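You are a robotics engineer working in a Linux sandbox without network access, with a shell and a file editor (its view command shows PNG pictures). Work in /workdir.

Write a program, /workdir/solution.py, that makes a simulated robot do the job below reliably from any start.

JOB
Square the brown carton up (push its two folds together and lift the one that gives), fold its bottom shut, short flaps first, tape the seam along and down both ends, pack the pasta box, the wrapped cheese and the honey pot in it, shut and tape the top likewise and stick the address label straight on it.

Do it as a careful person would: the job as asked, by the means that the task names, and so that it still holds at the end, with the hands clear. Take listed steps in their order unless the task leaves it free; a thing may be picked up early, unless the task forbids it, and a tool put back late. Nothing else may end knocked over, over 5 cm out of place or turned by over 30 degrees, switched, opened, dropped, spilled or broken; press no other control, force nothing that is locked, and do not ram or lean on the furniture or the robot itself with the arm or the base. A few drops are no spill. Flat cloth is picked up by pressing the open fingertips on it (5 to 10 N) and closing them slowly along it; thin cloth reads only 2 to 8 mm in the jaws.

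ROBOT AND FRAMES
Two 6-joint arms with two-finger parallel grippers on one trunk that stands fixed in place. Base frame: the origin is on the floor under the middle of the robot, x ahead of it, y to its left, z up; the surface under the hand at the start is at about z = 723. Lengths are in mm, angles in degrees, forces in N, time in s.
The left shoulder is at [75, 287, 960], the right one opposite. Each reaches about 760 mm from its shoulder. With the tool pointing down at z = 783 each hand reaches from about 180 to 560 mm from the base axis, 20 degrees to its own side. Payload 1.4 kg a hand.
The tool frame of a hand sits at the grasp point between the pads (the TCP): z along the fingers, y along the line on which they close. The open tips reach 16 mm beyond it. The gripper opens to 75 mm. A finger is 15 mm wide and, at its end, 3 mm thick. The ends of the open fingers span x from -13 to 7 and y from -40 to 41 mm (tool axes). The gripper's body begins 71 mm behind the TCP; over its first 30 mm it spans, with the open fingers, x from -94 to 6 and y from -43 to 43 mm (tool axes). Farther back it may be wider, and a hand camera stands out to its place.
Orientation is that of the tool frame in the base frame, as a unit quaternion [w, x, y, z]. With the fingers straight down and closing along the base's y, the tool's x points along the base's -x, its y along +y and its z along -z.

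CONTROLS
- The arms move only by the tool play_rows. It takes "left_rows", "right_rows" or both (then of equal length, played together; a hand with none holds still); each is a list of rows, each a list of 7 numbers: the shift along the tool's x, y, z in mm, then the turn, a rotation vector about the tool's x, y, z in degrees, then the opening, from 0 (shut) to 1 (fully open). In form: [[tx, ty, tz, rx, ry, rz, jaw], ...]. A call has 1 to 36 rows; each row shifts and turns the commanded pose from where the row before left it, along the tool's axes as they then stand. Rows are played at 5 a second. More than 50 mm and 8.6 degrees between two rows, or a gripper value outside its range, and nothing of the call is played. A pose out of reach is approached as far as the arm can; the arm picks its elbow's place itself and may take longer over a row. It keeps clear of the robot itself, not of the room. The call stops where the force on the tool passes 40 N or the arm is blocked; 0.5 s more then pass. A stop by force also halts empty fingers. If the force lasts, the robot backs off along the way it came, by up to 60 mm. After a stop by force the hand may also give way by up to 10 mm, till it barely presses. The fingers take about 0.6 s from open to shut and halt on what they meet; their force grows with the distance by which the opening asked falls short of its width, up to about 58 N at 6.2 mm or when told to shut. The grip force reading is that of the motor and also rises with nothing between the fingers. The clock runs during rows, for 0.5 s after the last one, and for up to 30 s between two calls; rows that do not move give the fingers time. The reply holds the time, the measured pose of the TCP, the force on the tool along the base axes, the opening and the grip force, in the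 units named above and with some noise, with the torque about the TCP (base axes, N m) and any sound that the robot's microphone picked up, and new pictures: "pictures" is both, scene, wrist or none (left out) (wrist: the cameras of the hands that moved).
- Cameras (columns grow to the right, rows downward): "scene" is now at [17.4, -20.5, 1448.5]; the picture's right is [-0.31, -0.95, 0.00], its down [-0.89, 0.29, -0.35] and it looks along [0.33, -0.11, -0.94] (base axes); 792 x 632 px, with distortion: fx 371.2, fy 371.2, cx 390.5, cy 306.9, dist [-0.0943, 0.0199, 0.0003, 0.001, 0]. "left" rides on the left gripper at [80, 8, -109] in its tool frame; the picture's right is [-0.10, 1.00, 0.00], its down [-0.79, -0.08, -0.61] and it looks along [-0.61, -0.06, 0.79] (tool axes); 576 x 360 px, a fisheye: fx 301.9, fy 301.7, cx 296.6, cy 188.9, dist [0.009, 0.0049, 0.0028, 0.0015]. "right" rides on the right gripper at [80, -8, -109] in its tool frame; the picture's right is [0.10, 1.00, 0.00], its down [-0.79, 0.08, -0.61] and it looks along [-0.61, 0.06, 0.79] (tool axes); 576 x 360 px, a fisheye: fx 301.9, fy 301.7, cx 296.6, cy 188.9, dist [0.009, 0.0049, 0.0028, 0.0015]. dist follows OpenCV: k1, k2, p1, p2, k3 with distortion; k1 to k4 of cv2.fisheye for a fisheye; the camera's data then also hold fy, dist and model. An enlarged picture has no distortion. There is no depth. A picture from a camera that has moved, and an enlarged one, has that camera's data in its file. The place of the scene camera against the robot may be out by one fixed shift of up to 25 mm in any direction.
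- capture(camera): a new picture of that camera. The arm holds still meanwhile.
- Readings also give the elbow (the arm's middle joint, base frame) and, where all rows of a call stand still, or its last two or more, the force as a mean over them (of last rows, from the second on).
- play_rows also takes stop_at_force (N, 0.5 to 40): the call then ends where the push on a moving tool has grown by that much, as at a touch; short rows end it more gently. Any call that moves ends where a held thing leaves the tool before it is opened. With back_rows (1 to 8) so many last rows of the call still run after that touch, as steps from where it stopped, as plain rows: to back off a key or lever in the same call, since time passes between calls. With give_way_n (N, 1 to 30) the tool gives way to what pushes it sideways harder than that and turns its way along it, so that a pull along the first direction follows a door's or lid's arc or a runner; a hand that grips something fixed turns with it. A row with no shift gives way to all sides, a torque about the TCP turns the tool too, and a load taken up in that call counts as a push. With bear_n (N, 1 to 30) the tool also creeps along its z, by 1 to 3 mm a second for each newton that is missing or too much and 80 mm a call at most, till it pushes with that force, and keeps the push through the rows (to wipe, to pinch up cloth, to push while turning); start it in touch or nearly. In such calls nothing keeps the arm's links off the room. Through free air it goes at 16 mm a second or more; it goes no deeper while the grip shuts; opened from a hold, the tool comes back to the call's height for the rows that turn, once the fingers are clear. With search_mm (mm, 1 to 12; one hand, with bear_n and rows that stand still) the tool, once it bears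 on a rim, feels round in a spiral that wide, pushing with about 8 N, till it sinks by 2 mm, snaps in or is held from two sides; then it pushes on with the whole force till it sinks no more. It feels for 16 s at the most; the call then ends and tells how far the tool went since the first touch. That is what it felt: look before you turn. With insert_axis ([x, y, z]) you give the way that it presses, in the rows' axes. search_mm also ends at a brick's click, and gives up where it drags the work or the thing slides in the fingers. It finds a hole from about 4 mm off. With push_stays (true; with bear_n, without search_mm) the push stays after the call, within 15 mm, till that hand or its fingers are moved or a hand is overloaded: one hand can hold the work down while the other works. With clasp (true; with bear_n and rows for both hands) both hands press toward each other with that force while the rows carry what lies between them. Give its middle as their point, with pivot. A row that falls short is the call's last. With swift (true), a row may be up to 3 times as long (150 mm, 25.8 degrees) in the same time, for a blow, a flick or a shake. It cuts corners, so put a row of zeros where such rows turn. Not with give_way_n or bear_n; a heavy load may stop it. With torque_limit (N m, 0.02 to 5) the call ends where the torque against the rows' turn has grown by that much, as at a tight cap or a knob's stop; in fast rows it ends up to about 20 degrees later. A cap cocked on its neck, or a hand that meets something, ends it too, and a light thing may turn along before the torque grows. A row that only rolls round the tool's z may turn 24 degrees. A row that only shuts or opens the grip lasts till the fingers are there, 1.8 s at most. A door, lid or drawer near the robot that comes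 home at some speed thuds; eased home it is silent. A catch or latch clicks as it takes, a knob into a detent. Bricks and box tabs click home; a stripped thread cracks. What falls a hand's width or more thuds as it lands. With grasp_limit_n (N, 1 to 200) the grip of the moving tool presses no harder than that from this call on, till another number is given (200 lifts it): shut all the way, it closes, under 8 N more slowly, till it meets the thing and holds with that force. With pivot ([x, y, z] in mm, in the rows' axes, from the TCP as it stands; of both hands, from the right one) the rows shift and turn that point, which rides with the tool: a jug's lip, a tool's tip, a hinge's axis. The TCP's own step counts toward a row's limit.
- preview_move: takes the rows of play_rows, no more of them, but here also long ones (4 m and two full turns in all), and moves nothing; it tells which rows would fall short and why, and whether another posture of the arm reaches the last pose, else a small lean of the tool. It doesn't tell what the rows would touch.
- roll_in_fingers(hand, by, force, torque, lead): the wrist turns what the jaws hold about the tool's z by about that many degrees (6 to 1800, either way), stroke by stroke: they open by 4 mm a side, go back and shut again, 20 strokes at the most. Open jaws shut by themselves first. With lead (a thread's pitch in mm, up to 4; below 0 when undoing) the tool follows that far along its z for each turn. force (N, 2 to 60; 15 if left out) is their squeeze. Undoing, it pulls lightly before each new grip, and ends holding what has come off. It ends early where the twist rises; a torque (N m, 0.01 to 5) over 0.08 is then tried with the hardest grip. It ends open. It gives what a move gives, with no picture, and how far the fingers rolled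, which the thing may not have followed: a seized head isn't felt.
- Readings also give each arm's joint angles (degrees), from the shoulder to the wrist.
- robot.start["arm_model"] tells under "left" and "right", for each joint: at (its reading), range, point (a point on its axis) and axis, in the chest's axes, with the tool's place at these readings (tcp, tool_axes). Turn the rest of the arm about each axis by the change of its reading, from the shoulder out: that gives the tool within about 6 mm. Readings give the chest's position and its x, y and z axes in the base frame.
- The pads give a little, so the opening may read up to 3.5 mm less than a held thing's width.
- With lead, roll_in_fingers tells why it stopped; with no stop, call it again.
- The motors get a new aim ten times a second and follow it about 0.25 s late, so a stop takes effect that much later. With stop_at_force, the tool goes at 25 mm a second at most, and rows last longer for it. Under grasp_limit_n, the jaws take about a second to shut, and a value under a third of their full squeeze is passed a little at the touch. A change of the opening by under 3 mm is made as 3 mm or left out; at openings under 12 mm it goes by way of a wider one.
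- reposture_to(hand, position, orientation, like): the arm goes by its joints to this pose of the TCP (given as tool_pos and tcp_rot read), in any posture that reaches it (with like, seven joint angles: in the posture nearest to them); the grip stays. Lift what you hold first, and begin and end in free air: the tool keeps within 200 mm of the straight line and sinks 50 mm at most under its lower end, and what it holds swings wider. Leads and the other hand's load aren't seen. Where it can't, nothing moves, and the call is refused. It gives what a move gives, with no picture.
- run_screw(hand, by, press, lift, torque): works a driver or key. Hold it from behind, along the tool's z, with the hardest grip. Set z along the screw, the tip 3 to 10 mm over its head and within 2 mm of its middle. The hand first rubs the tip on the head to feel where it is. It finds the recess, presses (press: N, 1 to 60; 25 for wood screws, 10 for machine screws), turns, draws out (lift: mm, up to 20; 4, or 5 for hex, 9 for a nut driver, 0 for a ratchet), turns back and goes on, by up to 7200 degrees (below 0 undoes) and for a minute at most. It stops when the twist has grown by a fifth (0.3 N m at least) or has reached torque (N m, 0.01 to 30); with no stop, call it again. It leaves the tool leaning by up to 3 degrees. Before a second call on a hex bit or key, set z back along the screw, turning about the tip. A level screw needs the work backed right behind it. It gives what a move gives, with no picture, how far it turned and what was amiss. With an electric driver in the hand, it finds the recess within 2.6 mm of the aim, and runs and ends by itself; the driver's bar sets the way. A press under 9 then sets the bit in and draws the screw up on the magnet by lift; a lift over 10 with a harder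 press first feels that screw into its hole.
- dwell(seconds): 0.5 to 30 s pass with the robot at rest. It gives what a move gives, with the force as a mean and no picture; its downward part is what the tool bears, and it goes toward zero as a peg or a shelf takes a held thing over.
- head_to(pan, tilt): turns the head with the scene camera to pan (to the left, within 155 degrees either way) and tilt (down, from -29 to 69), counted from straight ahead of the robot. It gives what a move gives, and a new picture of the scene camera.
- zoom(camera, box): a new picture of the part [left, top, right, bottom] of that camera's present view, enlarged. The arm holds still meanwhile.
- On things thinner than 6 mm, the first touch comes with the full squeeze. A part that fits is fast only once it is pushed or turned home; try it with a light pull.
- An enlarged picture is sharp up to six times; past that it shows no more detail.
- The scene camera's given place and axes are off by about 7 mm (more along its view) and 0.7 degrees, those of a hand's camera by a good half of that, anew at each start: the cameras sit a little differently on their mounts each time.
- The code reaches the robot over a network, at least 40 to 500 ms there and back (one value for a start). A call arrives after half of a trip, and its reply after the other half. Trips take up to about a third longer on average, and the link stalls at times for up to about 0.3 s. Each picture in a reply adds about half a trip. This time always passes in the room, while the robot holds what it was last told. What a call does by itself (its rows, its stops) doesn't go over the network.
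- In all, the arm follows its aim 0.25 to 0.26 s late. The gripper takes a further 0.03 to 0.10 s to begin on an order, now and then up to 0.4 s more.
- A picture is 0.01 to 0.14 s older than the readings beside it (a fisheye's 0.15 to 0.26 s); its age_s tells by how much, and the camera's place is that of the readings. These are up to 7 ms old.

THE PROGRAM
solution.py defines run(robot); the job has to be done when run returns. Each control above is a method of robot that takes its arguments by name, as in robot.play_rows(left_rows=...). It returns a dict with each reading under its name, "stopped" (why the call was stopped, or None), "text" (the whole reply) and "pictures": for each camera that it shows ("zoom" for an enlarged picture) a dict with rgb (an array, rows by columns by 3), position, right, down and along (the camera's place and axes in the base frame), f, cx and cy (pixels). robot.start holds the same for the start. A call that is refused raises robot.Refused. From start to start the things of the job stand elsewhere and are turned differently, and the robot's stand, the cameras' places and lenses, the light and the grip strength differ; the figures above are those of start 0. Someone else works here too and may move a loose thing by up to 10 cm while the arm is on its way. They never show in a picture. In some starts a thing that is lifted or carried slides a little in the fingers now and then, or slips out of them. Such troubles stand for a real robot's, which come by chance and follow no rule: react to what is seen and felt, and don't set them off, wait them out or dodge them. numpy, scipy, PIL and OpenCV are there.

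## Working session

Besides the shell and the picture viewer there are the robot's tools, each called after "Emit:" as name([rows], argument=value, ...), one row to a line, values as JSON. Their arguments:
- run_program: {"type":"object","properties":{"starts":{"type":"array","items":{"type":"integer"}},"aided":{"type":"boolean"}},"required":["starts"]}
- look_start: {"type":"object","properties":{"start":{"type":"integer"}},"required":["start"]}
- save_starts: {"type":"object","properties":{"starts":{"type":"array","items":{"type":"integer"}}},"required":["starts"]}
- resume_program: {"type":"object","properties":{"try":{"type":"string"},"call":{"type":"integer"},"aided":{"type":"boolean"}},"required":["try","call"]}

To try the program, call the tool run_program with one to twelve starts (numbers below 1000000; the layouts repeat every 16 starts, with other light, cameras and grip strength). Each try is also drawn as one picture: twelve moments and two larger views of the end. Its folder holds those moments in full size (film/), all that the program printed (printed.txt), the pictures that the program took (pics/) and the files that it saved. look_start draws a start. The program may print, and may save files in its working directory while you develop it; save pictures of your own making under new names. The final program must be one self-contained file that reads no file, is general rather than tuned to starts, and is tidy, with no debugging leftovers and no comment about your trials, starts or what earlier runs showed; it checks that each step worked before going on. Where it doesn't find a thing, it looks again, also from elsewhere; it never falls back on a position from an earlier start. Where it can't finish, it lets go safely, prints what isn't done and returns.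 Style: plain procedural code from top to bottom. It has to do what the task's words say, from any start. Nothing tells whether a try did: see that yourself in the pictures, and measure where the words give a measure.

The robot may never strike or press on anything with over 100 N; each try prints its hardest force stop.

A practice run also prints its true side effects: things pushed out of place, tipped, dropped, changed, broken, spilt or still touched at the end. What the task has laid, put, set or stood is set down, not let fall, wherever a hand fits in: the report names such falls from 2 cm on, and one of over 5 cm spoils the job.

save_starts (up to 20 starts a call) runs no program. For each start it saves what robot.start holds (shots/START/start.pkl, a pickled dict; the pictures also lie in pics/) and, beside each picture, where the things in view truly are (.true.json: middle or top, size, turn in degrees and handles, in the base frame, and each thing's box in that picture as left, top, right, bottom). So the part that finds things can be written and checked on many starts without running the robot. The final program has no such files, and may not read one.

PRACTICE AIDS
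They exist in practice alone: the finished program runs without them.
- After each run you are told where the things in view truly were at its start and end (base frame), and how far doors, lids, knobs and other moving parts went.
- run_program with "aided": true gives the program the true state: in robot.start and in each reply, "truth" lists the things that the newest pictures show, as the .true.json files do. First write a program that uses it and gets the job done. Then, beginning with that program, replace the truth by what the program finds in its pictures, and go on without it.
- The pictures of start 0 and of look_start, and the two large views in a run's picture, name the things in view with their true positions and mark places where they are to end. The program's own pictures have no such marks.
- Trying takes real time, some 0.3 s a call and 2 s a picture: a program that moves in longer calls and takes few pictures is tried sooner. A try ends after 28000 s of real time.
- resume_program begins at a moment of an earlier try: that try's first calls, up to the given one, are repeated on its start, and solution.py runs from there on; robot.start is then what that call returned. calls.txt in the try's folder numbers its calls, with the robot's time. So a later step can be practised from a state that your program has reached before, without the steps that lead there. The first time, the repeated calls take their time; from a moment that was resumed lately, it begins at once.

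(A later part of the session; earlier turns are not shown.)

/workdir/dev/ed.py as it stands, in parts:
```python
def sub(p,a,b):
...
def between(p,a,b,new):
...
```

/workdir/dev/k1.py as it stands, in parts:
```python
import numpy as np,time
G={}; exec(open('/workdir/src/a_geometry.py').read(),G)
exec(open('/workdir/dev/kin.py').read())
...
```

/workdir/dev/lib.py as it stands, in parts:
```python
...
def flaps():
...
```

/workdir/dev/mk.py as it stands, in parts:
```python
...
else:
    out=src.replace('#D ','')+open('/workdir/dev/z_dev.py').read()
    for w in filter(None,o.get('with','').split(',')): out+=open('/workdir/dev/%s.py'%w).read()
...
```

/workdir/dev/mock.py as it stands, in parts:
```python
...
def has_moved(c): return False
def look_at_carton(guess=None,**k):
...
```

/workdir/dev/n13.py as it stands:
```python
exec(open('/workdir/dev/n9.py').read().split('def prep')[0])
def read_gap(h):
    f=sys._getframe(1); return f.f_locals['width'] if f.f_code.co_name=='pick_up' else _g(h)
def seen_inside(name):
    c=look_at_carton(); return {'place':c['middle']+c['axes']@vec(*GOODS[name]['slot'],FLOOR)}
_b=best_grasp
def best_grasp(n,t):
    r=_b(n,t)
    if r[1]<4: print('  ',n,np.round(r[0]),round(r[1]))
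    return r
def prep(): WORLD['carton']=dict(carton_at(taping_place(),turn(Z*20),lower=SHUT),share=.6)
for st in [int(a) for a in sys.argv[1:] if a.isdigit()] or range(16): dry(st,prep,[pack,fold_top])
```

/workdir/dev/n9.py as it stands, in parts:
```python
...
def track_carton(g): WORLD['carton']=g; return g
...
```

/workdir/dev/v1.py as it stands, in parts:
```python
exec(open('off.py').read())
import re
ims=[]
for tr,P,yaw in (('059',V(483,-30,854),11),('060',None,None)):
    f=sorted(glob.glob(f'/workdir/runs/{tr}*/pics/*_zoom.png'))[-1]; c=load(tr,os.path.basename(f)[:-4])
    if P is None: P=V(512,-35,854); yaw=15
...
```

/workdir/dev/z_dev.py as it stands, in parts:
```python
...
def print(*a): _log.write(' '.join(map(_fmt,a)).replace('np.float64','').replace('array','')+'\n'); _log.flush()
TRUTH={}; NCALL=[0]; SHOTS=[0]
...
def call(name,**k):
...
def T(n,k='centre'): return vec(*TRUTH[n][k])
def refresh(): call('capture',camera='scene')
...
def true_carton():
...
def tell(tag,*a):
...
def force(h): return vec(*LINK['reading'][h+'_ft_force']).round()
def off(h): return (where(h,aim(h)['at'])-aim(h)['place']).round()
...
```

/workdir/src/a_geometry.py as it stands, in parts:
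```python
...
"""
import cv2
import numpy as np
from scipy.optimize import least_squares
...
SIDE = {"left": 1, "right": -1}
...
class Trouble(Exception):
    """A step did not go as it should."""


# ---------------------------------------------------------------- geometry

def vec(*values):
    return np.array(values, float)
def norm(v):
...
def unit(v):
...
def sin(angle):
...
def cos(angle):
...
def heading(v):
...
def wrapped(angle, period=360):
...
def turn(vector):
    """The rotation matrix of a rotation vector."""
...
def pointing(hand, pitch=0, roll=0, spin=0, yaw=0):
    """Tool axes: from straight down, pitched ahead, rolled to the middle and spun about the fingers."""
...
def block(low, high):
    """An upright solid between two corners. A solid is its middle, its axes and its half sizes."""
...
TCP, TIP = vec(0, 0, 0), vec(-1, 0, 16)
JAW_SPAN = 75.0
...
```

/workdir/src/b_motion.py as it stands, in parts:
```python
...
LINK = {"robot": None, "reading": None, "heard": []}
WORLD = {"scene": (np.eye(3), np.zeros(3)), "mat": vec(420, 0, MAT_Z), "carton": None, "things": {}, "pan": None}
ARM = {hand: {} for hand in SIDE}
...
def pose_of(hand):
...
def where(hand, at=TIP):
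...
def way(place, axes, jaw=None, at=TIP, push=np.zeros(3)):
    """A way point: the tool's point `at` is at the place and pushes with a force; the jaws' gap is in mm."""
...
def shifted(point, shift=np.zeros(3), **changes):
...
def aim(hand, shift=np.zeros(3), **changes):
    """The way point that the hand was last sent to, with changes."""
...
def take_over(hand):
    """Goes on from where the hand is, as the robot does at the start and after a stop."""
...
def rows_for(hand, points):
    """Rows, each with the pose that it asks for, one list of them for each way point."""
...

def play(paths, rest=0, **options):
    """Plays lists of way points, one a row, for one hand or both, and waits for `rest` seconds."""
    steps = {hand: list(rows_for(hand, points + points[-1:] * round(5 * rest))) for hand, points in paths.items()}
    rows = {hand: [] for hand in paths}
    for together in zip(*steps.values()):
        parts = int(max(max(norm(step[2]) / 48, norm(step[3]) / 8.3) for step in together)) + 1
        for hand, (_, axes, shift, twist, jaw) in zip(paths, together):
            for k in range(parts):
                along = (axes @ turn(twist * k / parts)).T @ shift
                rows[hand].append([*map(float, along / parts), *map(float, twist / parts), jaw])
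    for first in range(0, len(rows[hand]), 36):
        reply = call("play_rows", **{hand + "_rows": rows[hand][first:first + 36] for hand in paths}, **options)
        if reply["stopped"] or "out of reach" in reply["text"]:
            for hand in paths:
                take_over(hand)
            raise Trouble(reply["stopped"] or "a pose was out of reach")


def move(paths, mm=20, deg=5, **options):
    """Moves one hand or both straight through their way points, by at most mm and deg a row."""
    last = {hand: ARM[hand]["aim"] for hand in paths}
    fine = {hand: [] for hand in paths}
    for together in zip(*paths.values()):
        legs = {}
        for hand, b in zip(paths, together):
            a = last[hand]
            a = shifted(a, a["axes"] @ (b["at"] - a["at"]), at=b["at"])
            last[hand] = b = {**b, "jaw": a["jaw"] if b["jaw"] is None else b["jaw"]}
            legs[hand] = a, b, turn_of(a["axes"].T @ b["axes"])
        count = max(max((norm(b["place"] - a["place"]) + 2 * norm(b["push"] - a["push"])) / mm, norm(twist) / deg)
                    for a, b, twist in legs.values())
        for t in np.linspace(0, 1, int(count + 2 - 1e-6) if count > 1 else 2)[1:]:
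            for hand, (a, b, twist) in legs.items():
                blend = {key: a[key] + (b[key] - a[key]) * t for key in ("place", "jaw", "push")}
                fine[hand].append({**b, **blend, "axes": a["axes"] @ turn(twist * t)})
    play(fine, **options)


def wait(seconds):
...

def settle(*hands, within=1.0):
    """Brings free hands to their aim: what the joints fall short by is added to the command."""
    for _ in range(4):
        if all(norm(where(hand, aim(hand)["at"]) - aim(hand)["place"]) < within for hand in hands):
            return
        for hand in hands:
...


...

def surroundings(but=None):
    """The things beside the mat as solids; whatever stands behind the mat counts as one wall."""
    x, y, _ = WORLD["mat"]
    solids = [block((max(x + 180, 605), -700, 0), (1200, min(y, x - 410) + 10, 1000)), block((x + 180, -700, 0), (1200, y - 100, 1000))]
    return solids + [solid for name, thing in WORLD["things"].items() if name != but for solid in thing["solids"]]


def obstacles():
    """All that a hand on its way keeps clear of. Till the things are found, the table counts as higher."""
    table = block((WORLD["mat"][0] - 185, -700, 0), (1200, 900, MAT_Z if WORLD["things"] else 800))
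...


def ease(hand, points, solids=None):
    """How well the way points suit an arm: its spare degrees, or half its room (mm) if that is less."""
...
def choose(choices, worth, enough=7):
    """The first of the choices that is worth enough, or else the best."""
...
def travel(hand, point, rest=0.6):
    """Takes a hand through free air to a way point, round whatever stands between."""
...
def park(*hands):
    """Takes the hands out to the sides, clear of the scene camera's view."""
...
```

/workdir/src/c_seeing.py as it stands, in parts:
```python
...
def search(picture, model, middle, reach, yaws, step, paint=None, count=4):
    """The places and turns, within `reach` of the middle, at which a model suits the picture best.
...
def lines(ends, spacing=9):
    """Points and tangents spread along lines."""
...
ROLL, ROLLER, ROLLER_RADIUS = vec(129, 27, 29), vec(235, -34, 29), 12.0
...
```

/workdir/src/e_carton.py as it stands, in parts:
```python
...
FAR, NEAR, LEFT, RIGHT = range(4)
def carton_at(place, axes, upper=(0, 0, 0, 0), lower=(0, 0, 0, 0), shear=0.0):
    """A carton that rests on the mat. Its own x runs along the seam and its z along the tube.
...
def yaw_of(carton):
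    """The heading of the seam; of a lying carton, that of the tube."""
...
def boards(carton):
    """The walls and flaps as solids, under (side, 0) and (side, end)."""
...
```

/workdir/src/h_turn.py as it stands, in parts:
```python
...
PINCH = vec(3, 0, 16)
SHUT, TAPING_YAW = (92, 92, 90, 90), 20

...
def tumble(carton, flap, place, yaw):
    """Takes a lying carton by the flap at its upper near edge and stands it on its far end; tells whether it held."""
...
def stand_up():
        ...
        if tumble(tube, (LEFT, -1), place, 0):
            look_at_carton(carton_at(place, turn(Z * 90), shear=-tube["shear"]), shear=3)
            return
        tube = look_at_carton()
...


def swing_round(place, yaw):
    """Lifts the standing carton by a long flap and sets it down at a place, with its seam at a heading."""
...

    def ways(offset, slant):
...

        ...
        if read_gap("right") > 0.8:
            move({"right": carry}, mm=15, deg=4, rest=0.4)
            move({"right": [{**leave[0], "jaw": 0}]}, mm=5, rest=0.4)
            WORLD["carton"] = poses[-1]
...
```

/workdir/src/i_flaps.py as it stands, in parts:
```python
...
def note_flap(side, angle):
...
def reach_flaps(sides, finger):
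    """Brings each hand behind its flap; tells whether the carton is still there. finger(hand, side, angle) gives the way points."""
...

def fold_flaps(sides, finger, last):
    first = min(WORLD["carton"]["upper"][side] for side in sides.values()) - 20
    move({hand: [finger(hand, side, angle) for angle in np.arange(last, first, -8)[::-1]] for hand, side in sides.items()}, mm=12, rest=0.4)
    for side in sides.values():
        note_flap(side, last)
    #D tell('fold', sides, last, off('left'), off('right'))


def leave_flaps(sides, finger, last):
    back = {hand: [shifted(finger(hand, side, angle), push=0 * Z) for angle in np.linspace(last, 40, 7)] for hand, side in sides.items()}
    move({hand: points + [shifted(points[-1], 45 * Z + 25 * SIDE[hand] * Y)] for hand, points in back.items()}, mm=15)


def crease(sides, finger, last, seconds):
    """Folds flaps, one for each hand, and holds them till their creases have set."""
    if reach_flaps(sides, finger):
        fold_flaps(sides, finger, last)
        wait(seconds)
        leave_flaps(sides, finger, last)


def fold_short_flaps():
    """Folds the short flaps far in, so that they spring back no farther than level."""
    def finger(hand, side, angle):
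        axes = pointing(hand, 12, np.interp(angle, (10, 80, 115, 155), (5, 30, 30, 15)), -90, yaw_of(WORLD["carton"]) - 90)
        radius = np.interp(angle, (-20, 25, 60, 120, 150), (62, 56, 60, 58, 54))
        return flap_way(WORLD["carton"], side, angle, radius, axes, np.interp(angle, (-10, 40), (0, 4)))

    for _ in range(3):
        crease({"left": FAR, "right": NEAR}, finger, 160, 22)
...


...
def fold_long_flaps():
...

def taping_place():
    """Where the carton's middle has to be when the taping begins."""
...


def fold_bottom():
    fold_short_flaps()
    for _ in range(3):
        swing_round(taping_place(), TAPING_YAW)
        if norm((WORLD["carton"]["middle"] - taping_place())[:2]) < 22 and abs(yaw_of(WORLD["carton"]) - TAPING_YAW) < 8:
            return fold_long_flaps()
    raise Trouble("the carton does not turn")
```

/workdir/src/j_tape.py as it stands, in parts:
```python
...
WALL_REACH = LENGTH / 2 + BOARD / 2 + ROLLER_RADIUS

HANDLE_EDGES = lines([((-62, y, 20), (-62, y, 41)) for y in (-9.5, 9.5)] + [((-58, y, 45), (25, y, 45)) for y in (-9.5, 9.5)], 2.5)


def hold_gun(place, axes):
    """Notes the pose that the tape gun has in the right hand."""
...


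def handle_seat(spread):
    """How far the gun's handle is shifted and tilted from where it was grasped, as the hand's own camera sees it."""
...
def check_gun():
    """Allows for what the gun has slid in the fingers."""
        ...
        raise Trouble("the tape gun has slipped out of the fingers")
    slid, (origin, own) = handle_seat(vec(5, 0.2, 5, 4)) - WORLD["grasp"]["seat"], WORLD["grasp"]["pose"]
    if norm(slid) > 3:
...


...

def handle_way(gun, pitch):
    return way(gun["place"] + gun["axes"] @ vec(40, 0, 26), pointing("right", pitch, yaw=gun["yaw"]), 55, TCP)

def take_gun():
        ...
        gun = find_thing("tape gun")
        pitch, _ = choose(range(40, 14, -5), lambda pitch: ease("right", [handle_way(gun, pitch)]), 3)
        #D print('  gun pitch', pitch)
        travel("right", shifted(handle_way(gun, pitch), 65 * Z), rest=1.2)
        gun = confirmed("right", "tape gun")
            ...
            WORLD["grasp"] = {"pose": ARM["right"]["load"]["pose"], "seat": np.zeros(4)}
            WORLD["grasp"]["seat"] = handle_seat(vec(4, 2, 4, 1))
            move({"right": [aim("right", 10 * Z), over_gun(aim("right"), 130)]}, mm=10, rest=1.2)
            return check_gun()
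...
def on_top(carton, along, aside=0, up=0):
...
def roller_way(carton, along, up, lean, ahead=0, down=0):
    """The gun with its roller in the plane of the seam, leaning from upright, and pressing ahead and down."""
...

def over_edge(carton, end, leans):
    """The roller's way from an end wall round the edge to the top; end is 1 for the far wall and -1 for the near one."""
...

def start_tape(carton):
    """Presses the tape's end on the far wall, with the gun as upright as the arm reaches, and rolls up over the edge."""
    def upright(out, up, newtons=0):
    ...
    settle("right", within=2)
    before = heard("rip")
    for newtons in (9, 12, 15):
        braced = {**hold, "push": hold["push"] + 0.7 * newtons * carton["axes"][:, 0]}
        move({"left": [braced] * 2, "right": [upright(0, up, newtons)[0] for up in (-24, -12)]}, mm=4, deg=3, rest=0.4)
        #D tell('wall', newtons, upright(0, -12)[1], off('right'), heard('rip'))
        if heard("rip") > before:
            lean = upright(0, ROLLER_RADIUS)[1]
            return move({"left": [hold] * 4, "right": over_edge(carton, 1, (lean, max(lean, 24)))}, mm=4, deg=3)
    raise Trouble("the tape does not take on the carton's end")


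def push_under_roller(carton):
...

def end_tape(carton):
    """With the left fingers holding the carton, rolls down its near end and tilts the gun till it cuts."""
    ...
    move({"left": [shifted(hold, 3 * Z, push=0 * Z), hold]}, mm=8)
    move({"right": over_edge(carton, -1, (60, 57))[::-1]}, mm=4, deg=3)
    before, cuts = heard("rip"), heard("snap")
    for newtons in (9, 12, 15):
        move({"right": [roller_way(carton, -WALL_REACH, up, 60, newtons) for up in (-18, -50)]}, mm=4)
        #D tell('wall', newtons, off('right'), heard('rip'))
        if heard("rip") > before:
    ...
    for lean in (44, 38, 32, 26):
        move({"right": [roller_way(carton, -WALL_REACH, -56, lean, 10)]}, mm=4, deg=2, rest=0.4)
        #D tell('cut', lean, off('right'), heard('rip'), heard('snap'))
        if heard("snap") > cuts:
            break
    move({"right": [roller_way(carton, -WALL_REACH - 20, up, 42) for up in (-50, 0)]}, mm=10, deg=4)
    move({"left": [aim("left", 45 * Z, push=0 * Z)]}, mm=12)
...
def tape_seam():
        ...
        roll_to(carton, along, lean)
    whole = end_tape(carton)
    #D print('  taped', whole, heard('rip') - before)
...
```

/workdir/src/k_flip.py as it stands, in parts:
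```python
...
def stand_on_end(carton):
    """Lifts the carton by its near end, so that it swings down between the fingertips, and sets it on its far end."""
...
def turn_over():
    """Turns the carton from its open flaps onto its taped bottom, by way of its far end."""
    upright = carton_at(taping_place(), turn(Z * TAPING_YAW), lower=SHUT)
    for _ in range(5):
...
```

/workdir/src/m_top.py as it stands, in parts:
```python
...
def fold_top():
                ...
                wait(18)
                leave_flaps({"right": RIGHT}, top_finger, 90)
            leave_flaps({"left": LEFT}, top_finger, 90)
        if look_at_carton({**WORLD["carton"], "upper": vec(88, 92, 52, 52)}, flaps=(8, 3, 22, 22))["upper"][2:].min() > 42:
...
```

```bash
cd /workdir && python3 - <<'E'
exec(open('dev/ed.py').read())
sub('a_geometry.py','import cv2\n','import re\n\nimport cv2\n')
sub('a_geometry.py','''    """A step did not go as it should."""
''','''    """A step did not go as it should."""


class Slip(Trouble):
    """A held thing has left the fingers."""
''')
between('b_motion.py','def play(paths','def move(paths','''def play(paths, rest=0, **options):
    """Plays lists of way points, one a row, for one hand or both, and waits for `rest` seconds."""
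    paths = {hand: points + points[-1:] * round(5 * rest) for hand, points in paths.items()}
    rows, point_of_row = {hand: [] for hand in paths}, []
    for index, together in enumerate(zip(*[list(rows_for(hand, points)) for hand, points in paths.items()])):
        parts = int(max(max(norm(step[2]) / 48, norm(step[3]) / 8.3) for step in together)) + 1
        point_of_row += [index] * parts
        for hand, (_, axes, shift, twist, jaw) in zip(paths, together):
            for k in range(parts):
                along = (axes @ turn(twist * k / parts)).T @ shift
                rows[hand].append([*map(float, along / parts), *map(float, twist / parts), jaw])
    for first in range(0, len(point_of_row), 36):
        reply = call("play_rows", **{hand + "_rows": rows[hand][first:first + 36] for hand in paths}, **options)
        if reply["stopped"] or "out of reach" in reply["text"]:
            for hand in paths:
                take_over(hand)
            loose = re.search(r"row (\\d+) \\((left|right) hand\\): the held thing left", reply["text"])
            if not loose:
                raise Trouble(reply["stopped"] or "a pose was out of reach")
            wait(1.5)
            if read_gap(loose[2]) < 0.8:
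                raise Slip(f"the {loose[2]} hand has lost its hold")
            done = point_of_row[min(first + int(loose[1]), len(point_of_row)) - 1]
            return play({hand: points[done:] for hand, points in paths.items()}, **options)


''')
sub('b_motion.py','''def settle(*hands, within=1.0):''','''def lag(hand):
    """How far a hand is from its aim."""
    return where(hand, aim(hand)["at"]) - aim(hand)["place"]


def settle(*hands, within=1.0):''')
sub('b_motion.py','norm(where(hand, aim(hand)["at"]) - aim(hand)["place"]) < within','norm(lag(hand)) < within')

sub('h_turn.py','SHUT, TAPING_YAW = (92, 92, 90, 90), 20','SHUT = (92, 92, 90, 90)')
sub('h_turn.py','''            look_at_carton(carton_at(place, turn(Z * 90), shear=-tube["shear"]), shear=3)
''','''            look_at_carton(carton_at(place, turn(Z * 90), shear=-tube["shear"]), shear=4)
''')
sub('h_turn.py','''def swing_round(place, yaw):''','''def true_up():
    """Twists the standing carton square by its short flaps."""
    def holding(hand, shear, up, jaw):
        middle, own, half = boards(carton)[FAR if hand == "left" else NEAR, 1]
        return way(middle + own[:, 0] * (half[0] - 28) + Z * up, pointing(hand, 14, yaw=yaw_of(carton) - 90 - shear), jaw, PINCH)

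    def move_both(*steps, **options):
        move({hand: [holding(hand, *step) for step in steps] for hand in SIDE}, **options)

    beyond = 0
    for _ in range(4):
        carton = WORLD["carton"]
        shear = carton["shear"]
        if abs(shear) < 2.5:
            return
        beyond -= 0.5 * shear
        for hand in SIDE:
            travel(hand, holding(hand, shear, 55, 40), rest=0)
        if not has_moved(carton):
            settle(*SIDE, within=2)
            move_both((shear, 0, 40), mm=12, rest=0.4)
            move_both((shear, 0, 0), grasp_limit_n=30, rest=0.8)
            move_both((shear, 7, 0), (beyond, 7, 0), mm=4, deg=2, rest=3)
            #D tell('twist', beyond, read_gap('left'), read_gap('right'), off('left'), off('right'))
            move_both((0, 7, 0), (0, 0, 0), mm=4, deg=2, rest=0.4)
            move_both((0, 0, 30), rest=0.6)
            move_both((0, 55, 30), mm=14)
        look_at_carton({**carton, "shear": shear / 2}, shear=4)


def swing_round(place, yaw):''')
sub('h_turn.py','''            move({"right": carry}, mm=15, deg=4, rest=0.4)
''','''            move({"right": carry}, mm=15, deg=4, rest=0.6)
            settle("right", within=2)
''')
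open('src/h_turn.py','a').write('''

def bring_to(place, yaw):
    """Moves the standing carton till it is at a place, with its seam at a heading."""
    for leeway in (1, 1, 1.5, 2.5):
        carton = WORLD["carton"]
        if norm((carton["middle"] - place)[:2]) < 12 * leeway and abs(yaw_of(carton) - yaw) < 3.5 * leeway:
            return
        swing_round(place, yaw)
    raise Trouble("the carton does not get to its place")


def taping_spot(top):
    """The place and heading of the carton at which the arm gets the tape gun round both of its ends."""
    if not top:
        return vec(445, np.clip(WORLD["mat"][1] + 55, -40, 20), 0), 22
    y = np.clip(WORLD["mat"][1] + 70, -30, 50)
    return vec(np.interp(y, (-30, 20, 50), (510, 485, 460)), y, 0), np.interp(y, (-30, 20, 50), (17, 22, 27))
''')
between('i_flaps.py','def fold_flaps','def fold_short_flaps','''def fold_flaps(sides, finger, last):
    """Folds flaps stage by stage, and no farther if one sticks; gives the angle that they have come to."""
    angles = np.arange(last, min(WORLD["carton"]["upper"][side] for side in sides.values()) - 20, -8)[::-1]
    for stage in np.array_split(angles, len(angles) // 4 + 1):
        move({hand: [finger(hand, side, angle) for angle in stage] for hand, side in sides.items()}, mm=12, rest=0.2)
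        #D print('    fold', stage[-1], *[off(hand) for hand in sides])
        if max(norm(lag(hand)) for hand in sides) > 22:
            break
    for side in sides.values():
        note_flap(side, stage[-1])
    #D tell('fold', sides, last)
    return stage[-1]


def leave_flaps(sides, finger):
    back = {hand: [shifted(finger(hand, side, angle), push=0 * Z) for angle in np.linspace(WORLD["carton"]["upper"][side], 40, 7)]
            for hand, side in sides.items()}
    move({hand: points + [shifted(points[-1], 45 * Z + 25 * SIDE[hand] * Y)] for hand, points in back.items()}, mm=15)


def crease(sides, finger, last, seconds):
    """Folds flaps, one for each hand, and holds them till their creases have set."""
    if reach_flaps(sides, finger):
        if fold_flaps(sides, finger, last) == last:
            wait(seconds)
        leave_flaps(sides, finger)


''')
between('i_flaps.py','def taping_place',None,'''def fold_bottom():
    true_up()
    fold_short_flaps()
    bring_to(*taping_spot(top=False))
    fold_long_flaps()
''')
sub('m_top.py','leave_flaps({"right": RIGHT}, top_finger, 90)','leave_flaps({"right": RIGHT}, top_finger)')
sub('m_top.py','leave_flaps({"left": LEFT}, top_finger, 90)','leave_flaps({"left": LEFT}, top_finger)')
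between('k_flip.py','    upright = carton_at(',None,'''    place, yaw = taping_spot(top=True)
    for _ in range(5):
        carton = WORLD["carton"]
        if carton["axes"][2, 2] > 0.7:
            look_at_carton(stand_on_end(carton), flaps=1, or_else=[carton])
        elif tumble(carton, (NEAR, -1), place, yaw):
            if look_at_carton(carton_at(place, turn(Z * yaw), lower=SHUT), or_else=[carton])["lower"][0]:
                return bring_to(place, yaw)
        else:
            look_at_carton(flaps=1)
    raise Trouble("the carton does not turn over")
''')

# taping
between('j_tape.py','HANDLE_EDGES =','def hold_gun','''HANDLE_EDGES = lines([((-50, y, 44), (25, y, 44)) for y in (-9.5, 9.5)], 2)


''')
sub('j_tape.py','handle_seat(vec(5, 0.2, 5, 4))','handle_seat(vec(2, 0.2, 4, 4))')
sub('j_tape.py','''            WORLD["grasp"]["seat"] = handle_seat(vec(4, 2, 4, 1))
''','''            for spread in (vec(2, 2, 4, 1), vec(2, 0.2, 4, 4)):
                WORLD["grasp"]["seat"] = handle_seat(spread)
''')
sub('j_tape.py','''def handle_way(gun, pitch):
    return way(gun["place"] + gun["axes"] @ vec(40, 0, 26), pointing("right", pitch, yaw=gun["yaw"]), 55, TCP)''','''def handle_way(gun):
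    return way(gun["place"] + gun["axes"] @ vec(40, 0, 26), pointing("right", 30, yaw=gun["yaw"]), 55, TCP)''')
sub('j_tape.py','''        pitch, _ = choose(range(40, 14, -5), lambda pitch: ease("right", [handle_way(gun, pitch)]), 3)
        #D print('  gun pitch', pitch)
''','')
sub('j_tape.py','handle_way(gun, pitch)','handle_way(gun)')
between('j_tape.py','def over_edge','def end_tape','''def least_lean(carton, along, up, ahead=0, down=0):
    """How nearly upright the arm can hold the gun there."""
    return choose(range(20, 49, 2), lambda lean: ease("right", [roller_way(carton, along, up, lean, ahead, down)]), 1)[0]


def roller_at(carton):
    """Where the roller is: along the seam, beside it and above the top."""
    return (where("right", aim("right")["at"]) - on_top(carton, 0)) @ carton["axes"]


def roll_to(carton, along, lean):
    """Rolls the gun along the top, and steers against what it has strayed from the seam."""
    move({"right": [roller_way(carton, along, ROLLER_RADIUS, lean, 0, 8)]}, mm=5, deg=3)
    WORLD["steer"] = np.clip(WORLD["steer"] - 0.6 * roller_at(carton)[1], -20, 20)
    #D roller('roll', along, lean)


def heard(sound):
    return sum(sound in one for one in LINK["heard"])


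def hold_flaps(carton):
    """Presses both long flaps down with the open left fingers, near the carton's near end."""
    def pressing(along, pitch):
        return way(on_top(carton, along), pointing("left", pitch, yaw=yaw_of(carton)), JAW_SPAN, vec(7, 0, 16), -18 * Z)

    hold = pressing(*choose([(along, pitch) for along in (-95, -80, -65) for pitch in (30, 22, 15)], lambda c: ease("left", [pressing(*c)]), 5)[0])
    travel("left", shifted(hold, 72 * Z, push=0 * Z))
    settle("left", within=2)
    move({"left": [shifted(hold, 22 * Z, push=-6 * Z), shifted(hold, 6 * Z, jaw=44, push=-8 * Z), shifted(hold, jaw=44)]}, mm=7, rest=0.4)
    #D tell('hold', off('left'), read_gap('left'))


def start_tape(carton):
    """Presses the tape's end on the far wall, with the gun as upright as the arm reaches."""
    def upright(out, up, newtons=0):
        return roller_way(carton, WALL_REACH + out, up, least_lean(carton, WALL_REACH + out, up, -newtons), -newtons)

    WORLD["steer"], hold, before = 0, aim("left"), heard("rip")
    travel("right", upright(14, 30))
    check_gun()
    move({"right": [upright(14, 0), upright(10, -20)]}, mm=8, deg=3, rest=0.6)
    settle("right", within=2)
    #D roller('down')
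    for newtons, up in ((9, -20), (12, -26), (14, -14)):
        braced = {**hold, "push": hold["push"] + 0.7 * newtons * carton["axes"][:, 0]}
        move({"left": [braced], "right": [upright(0, up, newtons)]}, mm=4, deg=3, rest=0.6)
        #D roller('wall', newtons, least_lean(carton, WALL_REACH, up, -newtons))
        if heard("rip") > before:
            return
    raise Trouble("the tape does not take on the carton's end")


def climb_edge(carton):
    """Rolls up the far wall, and bears down only when the roller is over the edge."""
    lean, hold = least_lean(carton, WALL_REACH, 0, -6), aim("left")
    move({"right": [roller_way(carton, WALL_REACH, -2, lean, -6)]}, mm=4, deg=3)
    for up in (14, 20, 26, 32):
        move({"right": [roller_way(carton, WALL_REACH - 6, up - 2, lean, -4), roller_way(carton, 108, up, lean - 2)]}, mm=4, deg=3, rest=0.4)
        #D roller('edge', up)
        if roller_at(carton)[0] < 118:
            return move({"left": [{**hold, "push": hold["push"] * Z}], "right": [roller_way(carton, 104, ROLLER_RADIUS, lean - 2, 0, 8)]}, mm=4)
    raise Trouble("the roller does not get over the carton's edge")


''')
sub('j_tape.py','''    move({"right": over_edge(carton, -1, (60, 57))[::-1]}, mm=4, deg=3)
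''','''    move({"right": [roller_way(carton, ROLLER_RADIUS * (1 - sin(a)) - WALL_REACH, ROLLER_RADIUS * cos(a), 57, 9 * sin(a), 8 * cos(a))
                    for a in (0, 30, 60, 90)]}, mm=4, deg=3)
    #D roller('corner')
''')
sub('j_tape.py','''up, 60, newtons) for up in (-18, -50)]}, mm=4)
        #D tell('wall', newtons, off('right'), heard('rip'))''','''up, 57, newtons) for up in (-18, -45)]}, mm=4)
        #D roller('wall', newtons)''')
sub('j_tape.py','''-56, lean, 10)]}, mm=4, deg=2, rest=0.4)
        #D tell('cut', lean, off('right'), heard('rip'), heard('snap'))''','''-50, lean, 10)]}, mm=4, deg=2, rest=0.4)
        #D roller('cut', lean)''')
sub('j_tape.py','''-WALL_REACH - 20, up, 42) for up in (-50, 0)]''','''-WALL_REACH - 16, up, 42) for up in (-45, 0)]''')
between('j_tape.py','''    start_tape(carton)
    before''','''    whole = end_tape''','''    before = heard("rip")
    start_tape(carton)
    climb_edge(carton)
    for along in (80, 50):
        roll_to(carton, along, least_lean(carton, along, ROLLER_RADIUS, 0, 8))
    move({"left": [aim("left", 25 * Z, push=0 * Z), aim("left", 40 * Z + 110 * carton["axes"][:, 1], push=0 * Z, jaw=0)]})
    park("left")
    carton = track_carton(carton)
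    for along, lean in ((-5, 42), (-55, 50), (-105, 55)):
        roll_to(carton, along, lean)
''')
open('dev/z_dev.py','a').write('''
def roller(tag,*a):
    c=WORLD['carton']; t='?'
    if TRUTH:
        refresh(); e=TRUTH['red tape gun']; H=vec(*e['handles'][0]); d=unit(vec(*e['centre'])-H); G=pose_of('right')[1]@ARM['right']['load']['pose'][1]
        G=Rotation.from_rotvec(np.cross(G@unit(vec(93.4,17.5,0)),d)).as_matrix()@G; R=H+G@vec(235,-34,0)
        P=[T(f'{k} {e} flap','pivot') for k in('front','back') for e in('bottom','top')]; yaw=wrapped(heading(T('front bottom flap','axis')),180)
        t=((R-np.mean(P,0))@turn(Z*yaw)-53*Z).round()
    print(' ',tag,'#%d'%NCALL[0],*a,'read',roller_at(c).round(),'true',t,'rip',heard('rip'),heard('snap'),'|',true_carton(),angles()[5:])
''')
sub('/workdir/dev/n9.py','carton_at(taping_place(),turn(Z*20),',"carton_at(taping_spot('top' in sys.argv)[0],turn(Z*taping_spot('top' in sys.argv)[1]),")
sub('/workdir/dev/n9.py',"N=[0]\n","N=[0]\n")
E
grep -n "taping_place\|TAPING_YAW" src/*.py dev/n13.py; python3 dev/n9.py d; python3 dev/n9.py d top
```

```text
dev/n13.py:11:def prep(): WORLD['carton']=dict(carton_at(taping_place(),turn(Z*20),lower=SHUT),share=.6)
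0 tape_seam:spare -14 travell [357. -76. 980.] [ 57.  57.  14. 102. 119.  77.]; tape_seam:room -4 travelr [ 870. -458.  500.] [ 516. -463.  859.   28.]; turn_over:spare -14 move_forksl [322.  10. 854.] [ 68.  14. 138. -22. 139.  48.];
1 tape_seam:spare 0 travell [357. -46. 980.] [ 55.  41.  43.  88. 118.  75.]; tape_seam:room -1 travelr [ 895. -432.  500.] [ 563. -418.  859.   28.]; turn_over:spare -14 move_forksl [322.  40. 854.] [ 66.   9. 145. -26. 138.  46.];
3 tape_seam:spare 3 roll_tor [491.  39. 920.] [21. 51. 29. 84. 32. 88.]; turn_over:spare -14 move_forksl [322.  70. 854.] [ 63.   4. 152. -29. 135.  43.];
5 tape_seam:spare 3 roll_tor [491.  39. 920.] [21. 51. 29. 84. 32. 88.]; tape_seam:room -2 take_gunr [ 895. -408.  500.] [ 564. -396.  879.   28.]; turn_over:spare -14 move_forksl [322.  70. 854.] [ 63.   4. 152. -29. 135.  43.];
6 tape_seam:spare 3 roll_tor [491.  39. 920.] [21. 51. 29. 84. 32. 88.]; tape_seam:room -4 travelr [ 895. -408.  500.] [ 566. -372.  859.   28.]; turn_over:spare -14 move_forksl [322.  70. 854.] [ 63.   4. 152. -29. 135.  43.];
9 tape_seam:spare 3 roll_tor [491.  39. 920.] [21. 51. 29. 84. 32. 88.]; tape_seam:room 1 take_gunr [ 945. -302.  500.] [ 661. -270.  879.   28.]; turn_over:spare -14 move_forksl [322.  70. 854.] [ 63.   4. 152. -29. 135.  43.];
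11 tape_seam:spare 3 travelr [ 247. -109. 1082.] [ 18. -42. 127.  36.  55.  45.]; tape_seam:room 2 travelr [ 895. -358.  500.] [ 560. -265.  859.   28.]; turn_over:spare -14 move_forksl [322.  70. 854.] [ 63.   4. 152. -29. 135.  43.];
12 tape_seam:spare 3 roll_tor [491.  39. 920.] [21. 51. 29. 84. 32. 88.]; turn_over:spare -14 move_forksl [322.  70. 854.] [ 63.   4. 152. -29. 135.  43.];
14 tape_seam:spare 3 roll_tor [491.  39. 920.] [21. 51. 29. 84. 32. 88.]; tape_seam:room -4 travelr [ 895. -408.  500.] [ 566. -363.  859.   28.]; turn_over:spare -14 move_forksl [322.  70. 854.] [ 63.   4. 152. -29. 135.  43.];
0 tape_seam:spare -8 take_gunr [ 305. -437.  746.] [-35.  18. 150. -14.  74. -31.]; tape_seam:room -27 start_taper [ 902. -402.  500.] [ 614. -135.  990.   18.];
1 tape_seam:spare 2 start_taper [633.  58. 836.] [17. 65. 28. 52. 25. 85.]; tape_seam:room -31 start_taper [ 902. -378.  500.] [616. -66. 984.  20.];
3
5 tape_seam:room -7 start_taper [ 902. -352.  500.] [592.  -6. 983.  20.];
6 tape_seam:room -7 start_taper [ 902. -352.  500.] [592.  -6. 983.  20.];
9 tape_seam:room 1 take_gunr [ 945. -302.  500.] [ 661. -270.  879.   28.];
11 tape_seam:room -13 climb_edger [ 895. -358.  500.] [586.  -9. 993.  20.];
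12
14 tape_seam:room -7 start_taper [ 902. -352.  500.] [592.  -6. 983.  20.];
```

```bash
cd /workdir && python3 - <<'E'
exec(open('dev/ed.py').read())
between('h_turn.py','def taping_spot',None,'''def taping_spot():
    """The place at which the arm gets the tape gun round both ends of the carton."""
    return vec(498, np.clip(WORLD["mat"][1] + 70, -20, 55), 0)
''')
sub('h_turn.py','SHUT = (92, 92, 90, 90)','SHUT, TAPING_YAW = (92, 92, 90, 90), 19')
sub('i_flaps.py','bring_to(*taping_spot(top=False))','bring_to(taping_spot(), TAPING_YAW)')
sub('k_flip.py','taping_spot(top=True)','taping_spot(), TAPING_YAW')
sub('/workdir/dev/n9.py',"carton_at(taping_spot('top' in sys.argv)[0],turn(Z*taping_spot('top' in sys.argv)[1]),",'carton_at(taping_spot(),turn(Z*TAPING_YAW),')
sub('/workdir/dev/n13.py','taping_place(),turn(Z*20)','taping_spot(),turn(Z*TAPING_YAW)')
between('b_motion.py','def surroundings','def obstacles','''def surroundings(but=None):
    """The things beside the mat as solids; whatever stands behind the mat counts as one wall that leans back."""
    x, y, _ = WORLD["mat"]
    solids = [block((near + back, -700, 0), (1200, left, top)) for back, top in ((0, 850), (30, 1000))
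              for near, left in ((max(x + 180, 605), min(y, x - 410) + 10), (x + 180, y - 100))]
    return solids + [solid for name, thing in WORLD["things"].items() if name != but for solid in thing["solids"]]


''')
between('j_tape.py','''    def pressing(along, pitch):''','''    #D tell('hold\'''','''    def ways(along, pitch):
        return [way(on_top(carton, along, 0, up), pointing("left", pitch, roll, 0, yaw_of(carton)), jaw, vec(7, 0, 16), -newtons * Z)
                for up, roll, jaw, newtons in ((75, 16, JAW_SPAN, 0), (22, 3, JAW_SPAN, 6), (6, 0, 44, 8), (0, 0, 44, 18))]

    path = ways(*choose([(along, pitch) for along in (-95, -80, -65) for pitch in (30, 22, 38)], lambda c: ease("left", ways(*c)), 4)[0])
    travel("left", path[0])
    settle("left", within=2)
    move({"left": path[1:]}, mm=7, rest=0.4)
''')
E
python3 dev/n9.py d 0 1 3 6 11; python3 dev/n9.py d top 0 1 3 6 11; python3 dev/n9.py v 6 | grep least | tr '\n' ' '; python3 dev/n13.py d 0 1 3 6 11
```

```text
0 tape_seam:spare -8 take_gunr [ 305. -437.  746.] [-35.  18. 150. -14.  74. -31.]; tape_seam:room -3 travelr [ 870. -458.  425.] [ 518. -459.  863.   28.];
1 tape_seam:spare 2 roll_tor [545.  21. 920.] [17. 53. 28. 79. 31. 87.]; tape_seam:room 0 travelr [ 895. -432.  425.] [ 563. -418.  859.   28.];
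3 tape_seam:spare 3 climb_edger [621.  97. 920.] [22. 56. 29. 52. 27. 97.];
6 tape_seam:spare 3 climb_edger [621.  97. 920.] [22. 56. 29. 52. 27. 97.]; tape_seam:room -2 travelr [ 895. -408.  425.] [ 566. -372.  859.   28.];
11 tape_seam:spare 3 climb_edger [621.  97. 920.] [22. 56. 29. 52. 27. 97.]; tape_seam:room 3 travelr [ 895. -358.  425.] [ 560. -265.  859.   28.]; tape_seam:box -3 ;
0 tape_seam:spare -8 take_gunr [ 305. -437.  746.] [-35.  18. 150. -14.  74. -31.]; tape_seam:room -4 start_taper [ 918. -402.  500.] [627. -91. 985.  20.];
1 tape_seam:room -13 start_taper [ 918. -378.  500.] [641. -60. 991.   8.];
3
6 tape_seam:room -11 start_taper [ 918. -352.  500.] [638. -11. 978.   8.];
11 tape_seam:room -21 start_taper [ 910. -358.  500.] [621. -18. 983.  20.]; tape_seam:box 1 ;
     least_lean 46 11      least_lean 44 13      least_lean 42 14      least_lean 40 13      least_lean 40 3      least_lean 32 6      least_lean 28 12    wrapped cheese [ 33.  -5. -24.] 2
0 pack:spare -12 put_inl [532. -44. 842.] [32. 71. 14. 74. 91. 53.]; pack:room 5 spread_flapsr [ 918. -402.  500.] [ 622. -182.  964.    8.]; pack:box 4 ; fold_top:spare -12 reach_flapsr [651.  -2. 887.] [21. 74. 14. 47. 75. 17.]; fold_top:room -35 reach_flapsr [ 885. -458.  500.] [ 594. -233.  985.   20.]; fold_top:box 4 ;
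1 pack:spare -12 put_inl [532. -19. 808.] [30. 74. 14. 75. 91. 51.]; pack:room -1 spread_flapsr [ 910. -432.  500.] [ 606. -152.  972.   20.]; pack:box -12 ; fold_top:spare -12 reach_flapsr [651.  23. 887.] [24. 75. 14. 47. 77. 19.]; fold_top:room -22 reach_flapsr [ 918. -378.  500.] [643. -75. 998.  20.]; fold_top:box -12 ;
3 pack:spare -12 travelr [518.  -4. 936.] [31. 64. 14. 86. 85. 13.]; fold_top:spare -12 travelr [651.  53. 932.] [24. 73. 14. 41. 70. 27.];
6 pack:spare -12 travelr [518.  -4. 936.] [31. 64. 14. 86. 85. 13.]; pack:room -1 spread_flapsr [ 910. -408.  500.] [ 606. -102.  972.   20.]; pack:box -12 ; fold_top:spare -12 travelr [651.  53. 932.] [24. 73. 14. 41. 70. 27.]; fold_top:room -26 reach_flapsr [ 918. -352.  500.] [641. -14. 991.  20.]; fold_top:box -12 ;
11 pack:spare -12 travelr [518.  -4. 936.] [31. 64. 14. 86. 85. 13.]; pack:room -10 spread_flapsr [ 910. -358.  500.] [ 622. -107.  964.    8.]; pack:box -12 ; fold_top:spare -12 travelr [651.  53. 932.] [24. 73. 14. 41. 70. 27.]; fold_top:room -27 reach_flapsr [ 910. -358.  500.] [629. -31. 993.  20.]; fold_top:box -12 ;
```

```bash
cd /workdir && cat > dev/x2.py <<'E'
_ll=least_lean
def least_lean(carton,along,*a,**k): return max(_ll(carton,along,*a,**k),44 if along>120 else 0)
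E
python3 dev/mk.py from=078_start12:fold_bottom plan=tape_bottom with=x2
```

```text
078_start12 call 166
```

Emit:
resume_program(try="078_start12", call=166, aided=true)

```text
start 12: the program ran to its end; ended at 501 s after 41 calls; force stops 0; side effects: parcel back bottom is still touched; parcel front bottom is still touched; parcel gun is still touched; picture: runs/080_start12/film.png
truly, at the start (base frame, mm): brown carton middle [450.0, 67.0, 725.0], turned -87.0 degrees; pasta box middle [507.0, 426.0, 750.0], turned 89.0 degrees; brown carton inside top [406.0, 65.0, 806.0], turned -87.0 degrees; wrapped cheese middle [390.0, 324.0, 740.0], turned -136.0 degrees; honey pot middle [480.0, -476.0, 751.0], turned -87.0 degrees; address label middle [664.0, 313.0, 795.0], turned -95.0 degrees; brown carton left bottom flap middle [361.0, 102.0, 731.0], turned to 0.0 degrees (shut 90.0, open 0.0); brown carton left wall middle [448.0, 107.0, 731.0], turned to 2.0 degrees (shut 90.0, open 0.0); brown carton front bottom flap middle [359.0, 62.0, 725.0], turned to 0.0 degrees (shut 90.0, open 0.0); brown carton back bottom flap middle [368.0, -97.0, 734.0], turned to 0.0 degrees (shut 90.0, open 0.0); brown carton left top flap middle [535.0, 112.0, 731.0], turned to 0.0 degrees (shut 90.0, open 0.0); brown carton back wall middle [459.0, -92.0, 734.0], turned to 178.0 degrees (shut 90.0, open 0.0); brown carton front top flap middle [541.0, 72.0, 725.0], turned to 0.0 degrees (shut 90.0, open 0.0); brown carton back top flap middle [550.0, -88.0, 734.0], turned to 0.0 degrees (shut 90.0, open 0.0); label feeder middle [689.0, 310.0, 757.0], turned -95.0 degrees; red tape gun middle [489.0, -322.0, 749.0], turned 0.0 degrees
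truly, at the end (base frame, mm): brown carton middle [400.0, 102.0, 854.0], turned -158.0 degrees; pasta box middle [507.0, 426.0, 750.0], turned 89.0 degrees; brown carton inside top [431.0, 26.0, 899.0], turned -158.0 degrees; wrapped cheese middle [390.0, 324.0, 740.0], turned -136.0 degrees; honey pot middle [480.0, -476.0, 751.0], turned -87.0 degrees; address label middle [664.0, 313.0, 795.0], turned -95.0 degrees; brown carton right bottom flap middle [353.0, -6.0, 895.0], turned to 98.8 degrees (shut 90.0, open 0.0); brown carton right wall middle [316.0, -20.0, 854.0], turned to 88.5 degrees (shut 90.0, open 0.0); red tape gun middle [500.0, 47.0, 1029.0], turned 21.0 degrees; brown carton back bottom flap middle [442.0, -14.0, 905.0], turned to 90.6 degrees (shut 90.0, open 0.0); brown carton front bottom flap middle [415.0, 64.0, 905.0], turned to 90.6 degrees (shut 90.0, open 0.0); brown carton back wall middle [457.0, -52.0, 854.0], turned to 91.5 degrees (shut 90.0, open 0.0); brown carton right top flap middle [316.0, -20.0, 767.0], turned to 0.0 degrees (shut 90.0, open 0.0); brown carton left bottom flap middle [504.0, 56.0, 896.0], turned to 98.1 degrees (shut 90.0, open 0.0); brown carton back top flap middle [457.0, -51.0, 763.0], turned to 1.2 degrees (shut 90.0, open 0.0); brown carton front top flap middle [401.0, 101.0, 763.0], turned to 1.7 degrees (shut 90.0, open 0.0)
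truly, parts that move: brown carton left bottom flap turns from 90 (shut) to 0 (open) degrees: 0 at the start, 0 to 161.1 on the way, 98.1 at the end; brown carton left wall turns from 90 (shut) to 0 (open) degrees: 2 at the start, 2 to 135 on the way, 88.4 at the end; brown carton front bottom flap turns from 90 (shut) to 0 (open) degrees: 0 at the start, 0 to 90.7 on the way, 90.6 at the end; brown carton back bottom flap turns from 90 (shut) to 0 (open) degrees: 0 at the start, -5.1 to 90.6 on the way, 90.6 at the end; brown carton left top flap turns from 90 (shut) to 0 (open) degrees: 0 at the start, 0 to 0 on the way, -0 at the end; brown carton back wall turns from 90 (shut) to 0 (open) degrees: 178 at the start, 45 to 178 on the way, 91.5 at the end; brown carton front top flap turns from 90 (shut) to 0 (open) degrees: 0 at the start, -6.3 to 3.4 on the way, 1.7 at the end; brown carton back top flap turns from 90 (shut) to 0 (open) degrees: 0 at the start, 0 to 8.8 on the way, 1.2 at the end
```

```bash
cd /workdir && cat runs/080*/log.txt | cut -c1-200
```

```text
  saw tape gu 1 [ 396. -341.] 0 err [ 1. -2.] -0 0.86 0.93 118
  saw tape gu 0 [ 397. -343.] 1 err [ 2. -4.] 1 0.69 0.71 78
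     shift [ 1.1 -1.5  0. ]
  inhand [-0.7 -0.8 -5.3 -0.4] 0.86 75 21.8 ('true', ([ 34.6,   3.6, -22.8]), ([-81.4,  17.4,  46.9]))
  inhand [-0.8 -0.8 -5.4 -0.4] 0.87 75 21.8 ('true', ([ 34.6,   3.6, -22.8]), ([-81.4,  17.4,  46.9]))
  inhand [-0.8 -0.7 -5.9 -1. ] 0.87 76 21.8 ('true', ([ 35.8,   1.7, -21.7]), ([-81.3,  18. ,  47.2]))
  carton #183 [430.  23. 854.] yaw 22 sh 2 [97. 96. 56. 52.] 0.69 0.69 | [430.  23. 854.] yaw 22 wall 88 B 98 99 54 54 T -0 0 -0 3
  hold #188 [-1.  1. -7.] 43.7 | [428.  24. 854.] yaw 22 wall 88 B 98 99 91 91 T -0 0 2 2
  track 0.75 79 [-0.7  0.7  0. ] -0.3 | [429.  24. 854.] 22 [428.  24. 854.] yaw 22
  inhand [-0.4 -0.2 -3.4  4.7] 0.71 73 21.8 ('true', ([ 29.7,   1. , -23.8]), ([-78.3,  15.6,  53. ]))
  down #198 read [146.   0. -21.] true [143.  -5. -26.] rip 0 0 | [428.  24. 854.] yaw 22 88 B 98 99 91 91 T -0 0 2 1
  wall #200 9 44 read [134.   2. -22.] true [140.  -6. -21.] rip 0 0 | [428.  24. 854.] yaw 22 88 B 98 99 91 91 T -0 0 2 1
  wall #202 12 44 read [131.   2. -26.] true [140.  -8. -21.] rip 0 0 | [428.  24. 854.] yaw 22 88 B 98 99 91 91 T -0 0 2 1
  wall #204 14 44 read [120.   4. -24.] true [136.  -7. -16.] rip 0 0 | [428.  25. 854.] yaw 22 88 B 98 99 91 91 T -0 0 2 1
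FAILED tape_bottom 204 the tape does not take on the carton's end
  fail #205 | [428.  25. 854.] yaw 22 wall 88 B 98 99 91 91 T -0 0 2 1
```

```bash
cd /workdir && cat > dev/x2.py <<'E'
def ex1():
    take_gun(); carton = look_at_carton(flaps=(2, 2, 8, 8)); hold_flaps(carton)
    carton = track_carton({**carton, "upper": vec(*SHUT)}); WORLD['steer']=0
    travel("right", roller_way(carton, WALL_REACH+14, 30, 44)); check_gun()
def ex2():
    carton=WORLD['carton']; hold=aim('left')
    move({'left':[{**hold, "push": hold["push"] + 7 * carton["axes"][:, 0]}]})
    for lean,d in ((44,12),(40,16),(36,20),(33,24),(30,28)):
        move({'right':[roller_way(carton, WALL_REACH+8, -d, lean)]},mm=8,deg=3,rest=0.6); settle('right',within=2)
        for up in (-d,-d/2-4,-6):
            move({'right':[roller_way(carton, WALL_REACH, up, lean,-11)]},mm=4,deg=3,rest=0.6); roller('w',lean,up,force('right'),read_gap('right'))
            if heard('rip'): return
E
python3 dev/mk.py from=078_start12:fold_bottom plan=ex1,ex2 with=x2
```

```text
078_start12 call 166
```

Emit:
resume_program(try="078_start12", call=166, aided=true)

```text
start 12: the program ran to its end; ended at 496 s after 34 calls; force stops 0; side effects: parcel back bottom is still touched; parcel front bottom is still touched; parcel gun is still touched; picture: runs/081_start12/film.png
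truly, at the start (base frame, mm): brown carton middle [450.0, 67.0, 725.0], turned -87.0 degrees; pasta box middle [507.0, 426.0, 750.0], turned 89.0 degrees; brown carton inside top [406.0, 65.0, 806.0], turned -87.0 degrees; wrapped cheese middle [390.0, 324.0, 740.0], turned -136.0 degrees; honey pot middle [480.0, -476.0, 751.0], turned -87.0 degrees; address label middle [664.0, 313.0, 795.0], turned -95.0 degrees; brown carton left bottom flap middle [361.0, 102.0, 731.0], turned to 0.0 degrees (shut 90.0, open 0.0); brown carton left wall middle [448.0, 107.0, 731.0], turned to 2.0 degrees (shut 90.0, open 0.0); brown carton front bottom flap middle [359.0, 62.0, 725.0], turned to 0.0 degrees (shut 90.0, open 0.0); brown carton back bottom flap middle [368.0, -97.0, 734.0], turned to 0.0 degrees (shut 90.0, open 0.0); brown carton left top flap middle [535.0, 112.0, 731.0], turned to 0.0 degrees (shut 90.0, open 0.0); brown carton back wall middle [459.0, -92.0, 734.0], turned to 178.0 degrees (shut 90.0, open 0.0); brown carton front top flap middle [541.0, 72.0, 725.0], turned to 0.0 degrees (shut 90.0, open 0.0); brown carton back top flap middle [550.0, -88.0, 734.0], turned to 0.0 degrees (shut 90.0, open 0.0); label feeder middle [689.0, 310.0, 757.0], turned -95.0 degrees; red tape gun middle [489.0, -322.0, 749.0], turned 0.0 degrees
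truly, at the end (base frame, mm): brown carton middle [400.0, 101.0, 854.0], turned -158.0 degrees; pasta box middle [507.0, 426.0, 750.0], turned 89.0 degrees; brown carton inside top [431.0, 25.0, 899.0], turned -158.0 degrees; wrapped cheese middle [390.0, 324.0, 740.0], turned -136.0 degrees; address label middle [664.0, 313.0, 795.0], turned -95.0 degrees; brown carton right bottom flap middle [354.0, -7.0, 895.0], turned to 98.8 degrees (shut 90.0, open 0.0); brown carton right wall middle [316.0, -21.0, 854.0], turned to 88.5 degrees (shut 90.0, open 0.0); red tape gun middle [500.0, 52.0, 1033.0], turned 22.0 degrees; brown carton back bottom flap middle [442.0, -15.0, 905.0], turned to 90.6 degrees (shut 90.0, open 0.0); brown carton front bottom flap middle [416.0, 63.0, 905.0], turned to 90.6 degrees (shut 90.0, open 0.0); brown carton back wall middle [458.0, -52.0, 854.0], turned to 91.5 degrees (shut 90.0, open 0.0); brown carton right top flap middle [316.0, -21.0, 767.0], turned to 0.0 degrees (shut 90.0, open 0.0); brown carton front top flap middle [401.0, 100.0, 763.0], turned to 1.0 degrees (shut 90.0, open 0.0); brown carton left wall middle [542.0, 70.0, 854.0], turned to 88.5 degrees (shut 90.0, open 0.0); brown carton left top flap middle [542.0, 70.0, 767.0], turned to -0.0 degrees (shut 90.0, open 0.0)
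truly, parts that move: brown carton left bottom flap turns from 90 (shut) to 0 (open) degrees: 0 at the start, 0 to 98.1 on the way, 98.1 at the end; brown carton left wall turns from 90 (shut) to 0 (open) degrees: 2 at the start, 2 to 88.5 on the way, 88.5 at the end; brown carton front bottom flap turns from 90 (shut) to 0 (open) degrees: 0 at the start, 0 to 90.6 on the way, 90.6 at the end; brown carton back bottom flap turns from 90 (shut) to 0 (open) degrees: 0 at the start, 0 to 90.6 on the way, 90.6 at the end; brown carton left top flap turns from 90 (shut) to 0 (open) degrees: 0 at the start, 0 to 0 on the way, -0 at the end; brown carton back wall turns from 90 (shut) to 0 (open) degrees: 178 at the start, 91.5 to 178 on the way, 91.5 at the end; brown carton front top flap turns from 90 (shut) to 0 (open) degrees: 0 at the start, -0.4 to 1.1 on the way, 1 at the end; brown carton back top flap turns from 90 (shut) to 0 (open) degrees: 0 at the start, 0 to 2.6 on the way, 1.6 at the end
```

```bash
cd /workdir && tail -n +10 runs/081*/log.txt | cut -c1-170
```

```text
  inhand [-1.2 -1.6 -8.2 -1.1] 0.54 76 21.8 ('true', ([ 32.5,   0.6, -19.9]), ([-82.8,  16.6,  44.9]))
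MARK ex1 193 t 484
  w #198 44 -12 [17.  4. -2.] 21.8 read [127.   5. -14.] true [136.  -0. -13.] rip 1 0 | [429.  24. 854.] yaw 22 88 B 98 99 91 91 T -0 0 1 2
MARK ex2 199 t 493
END
```

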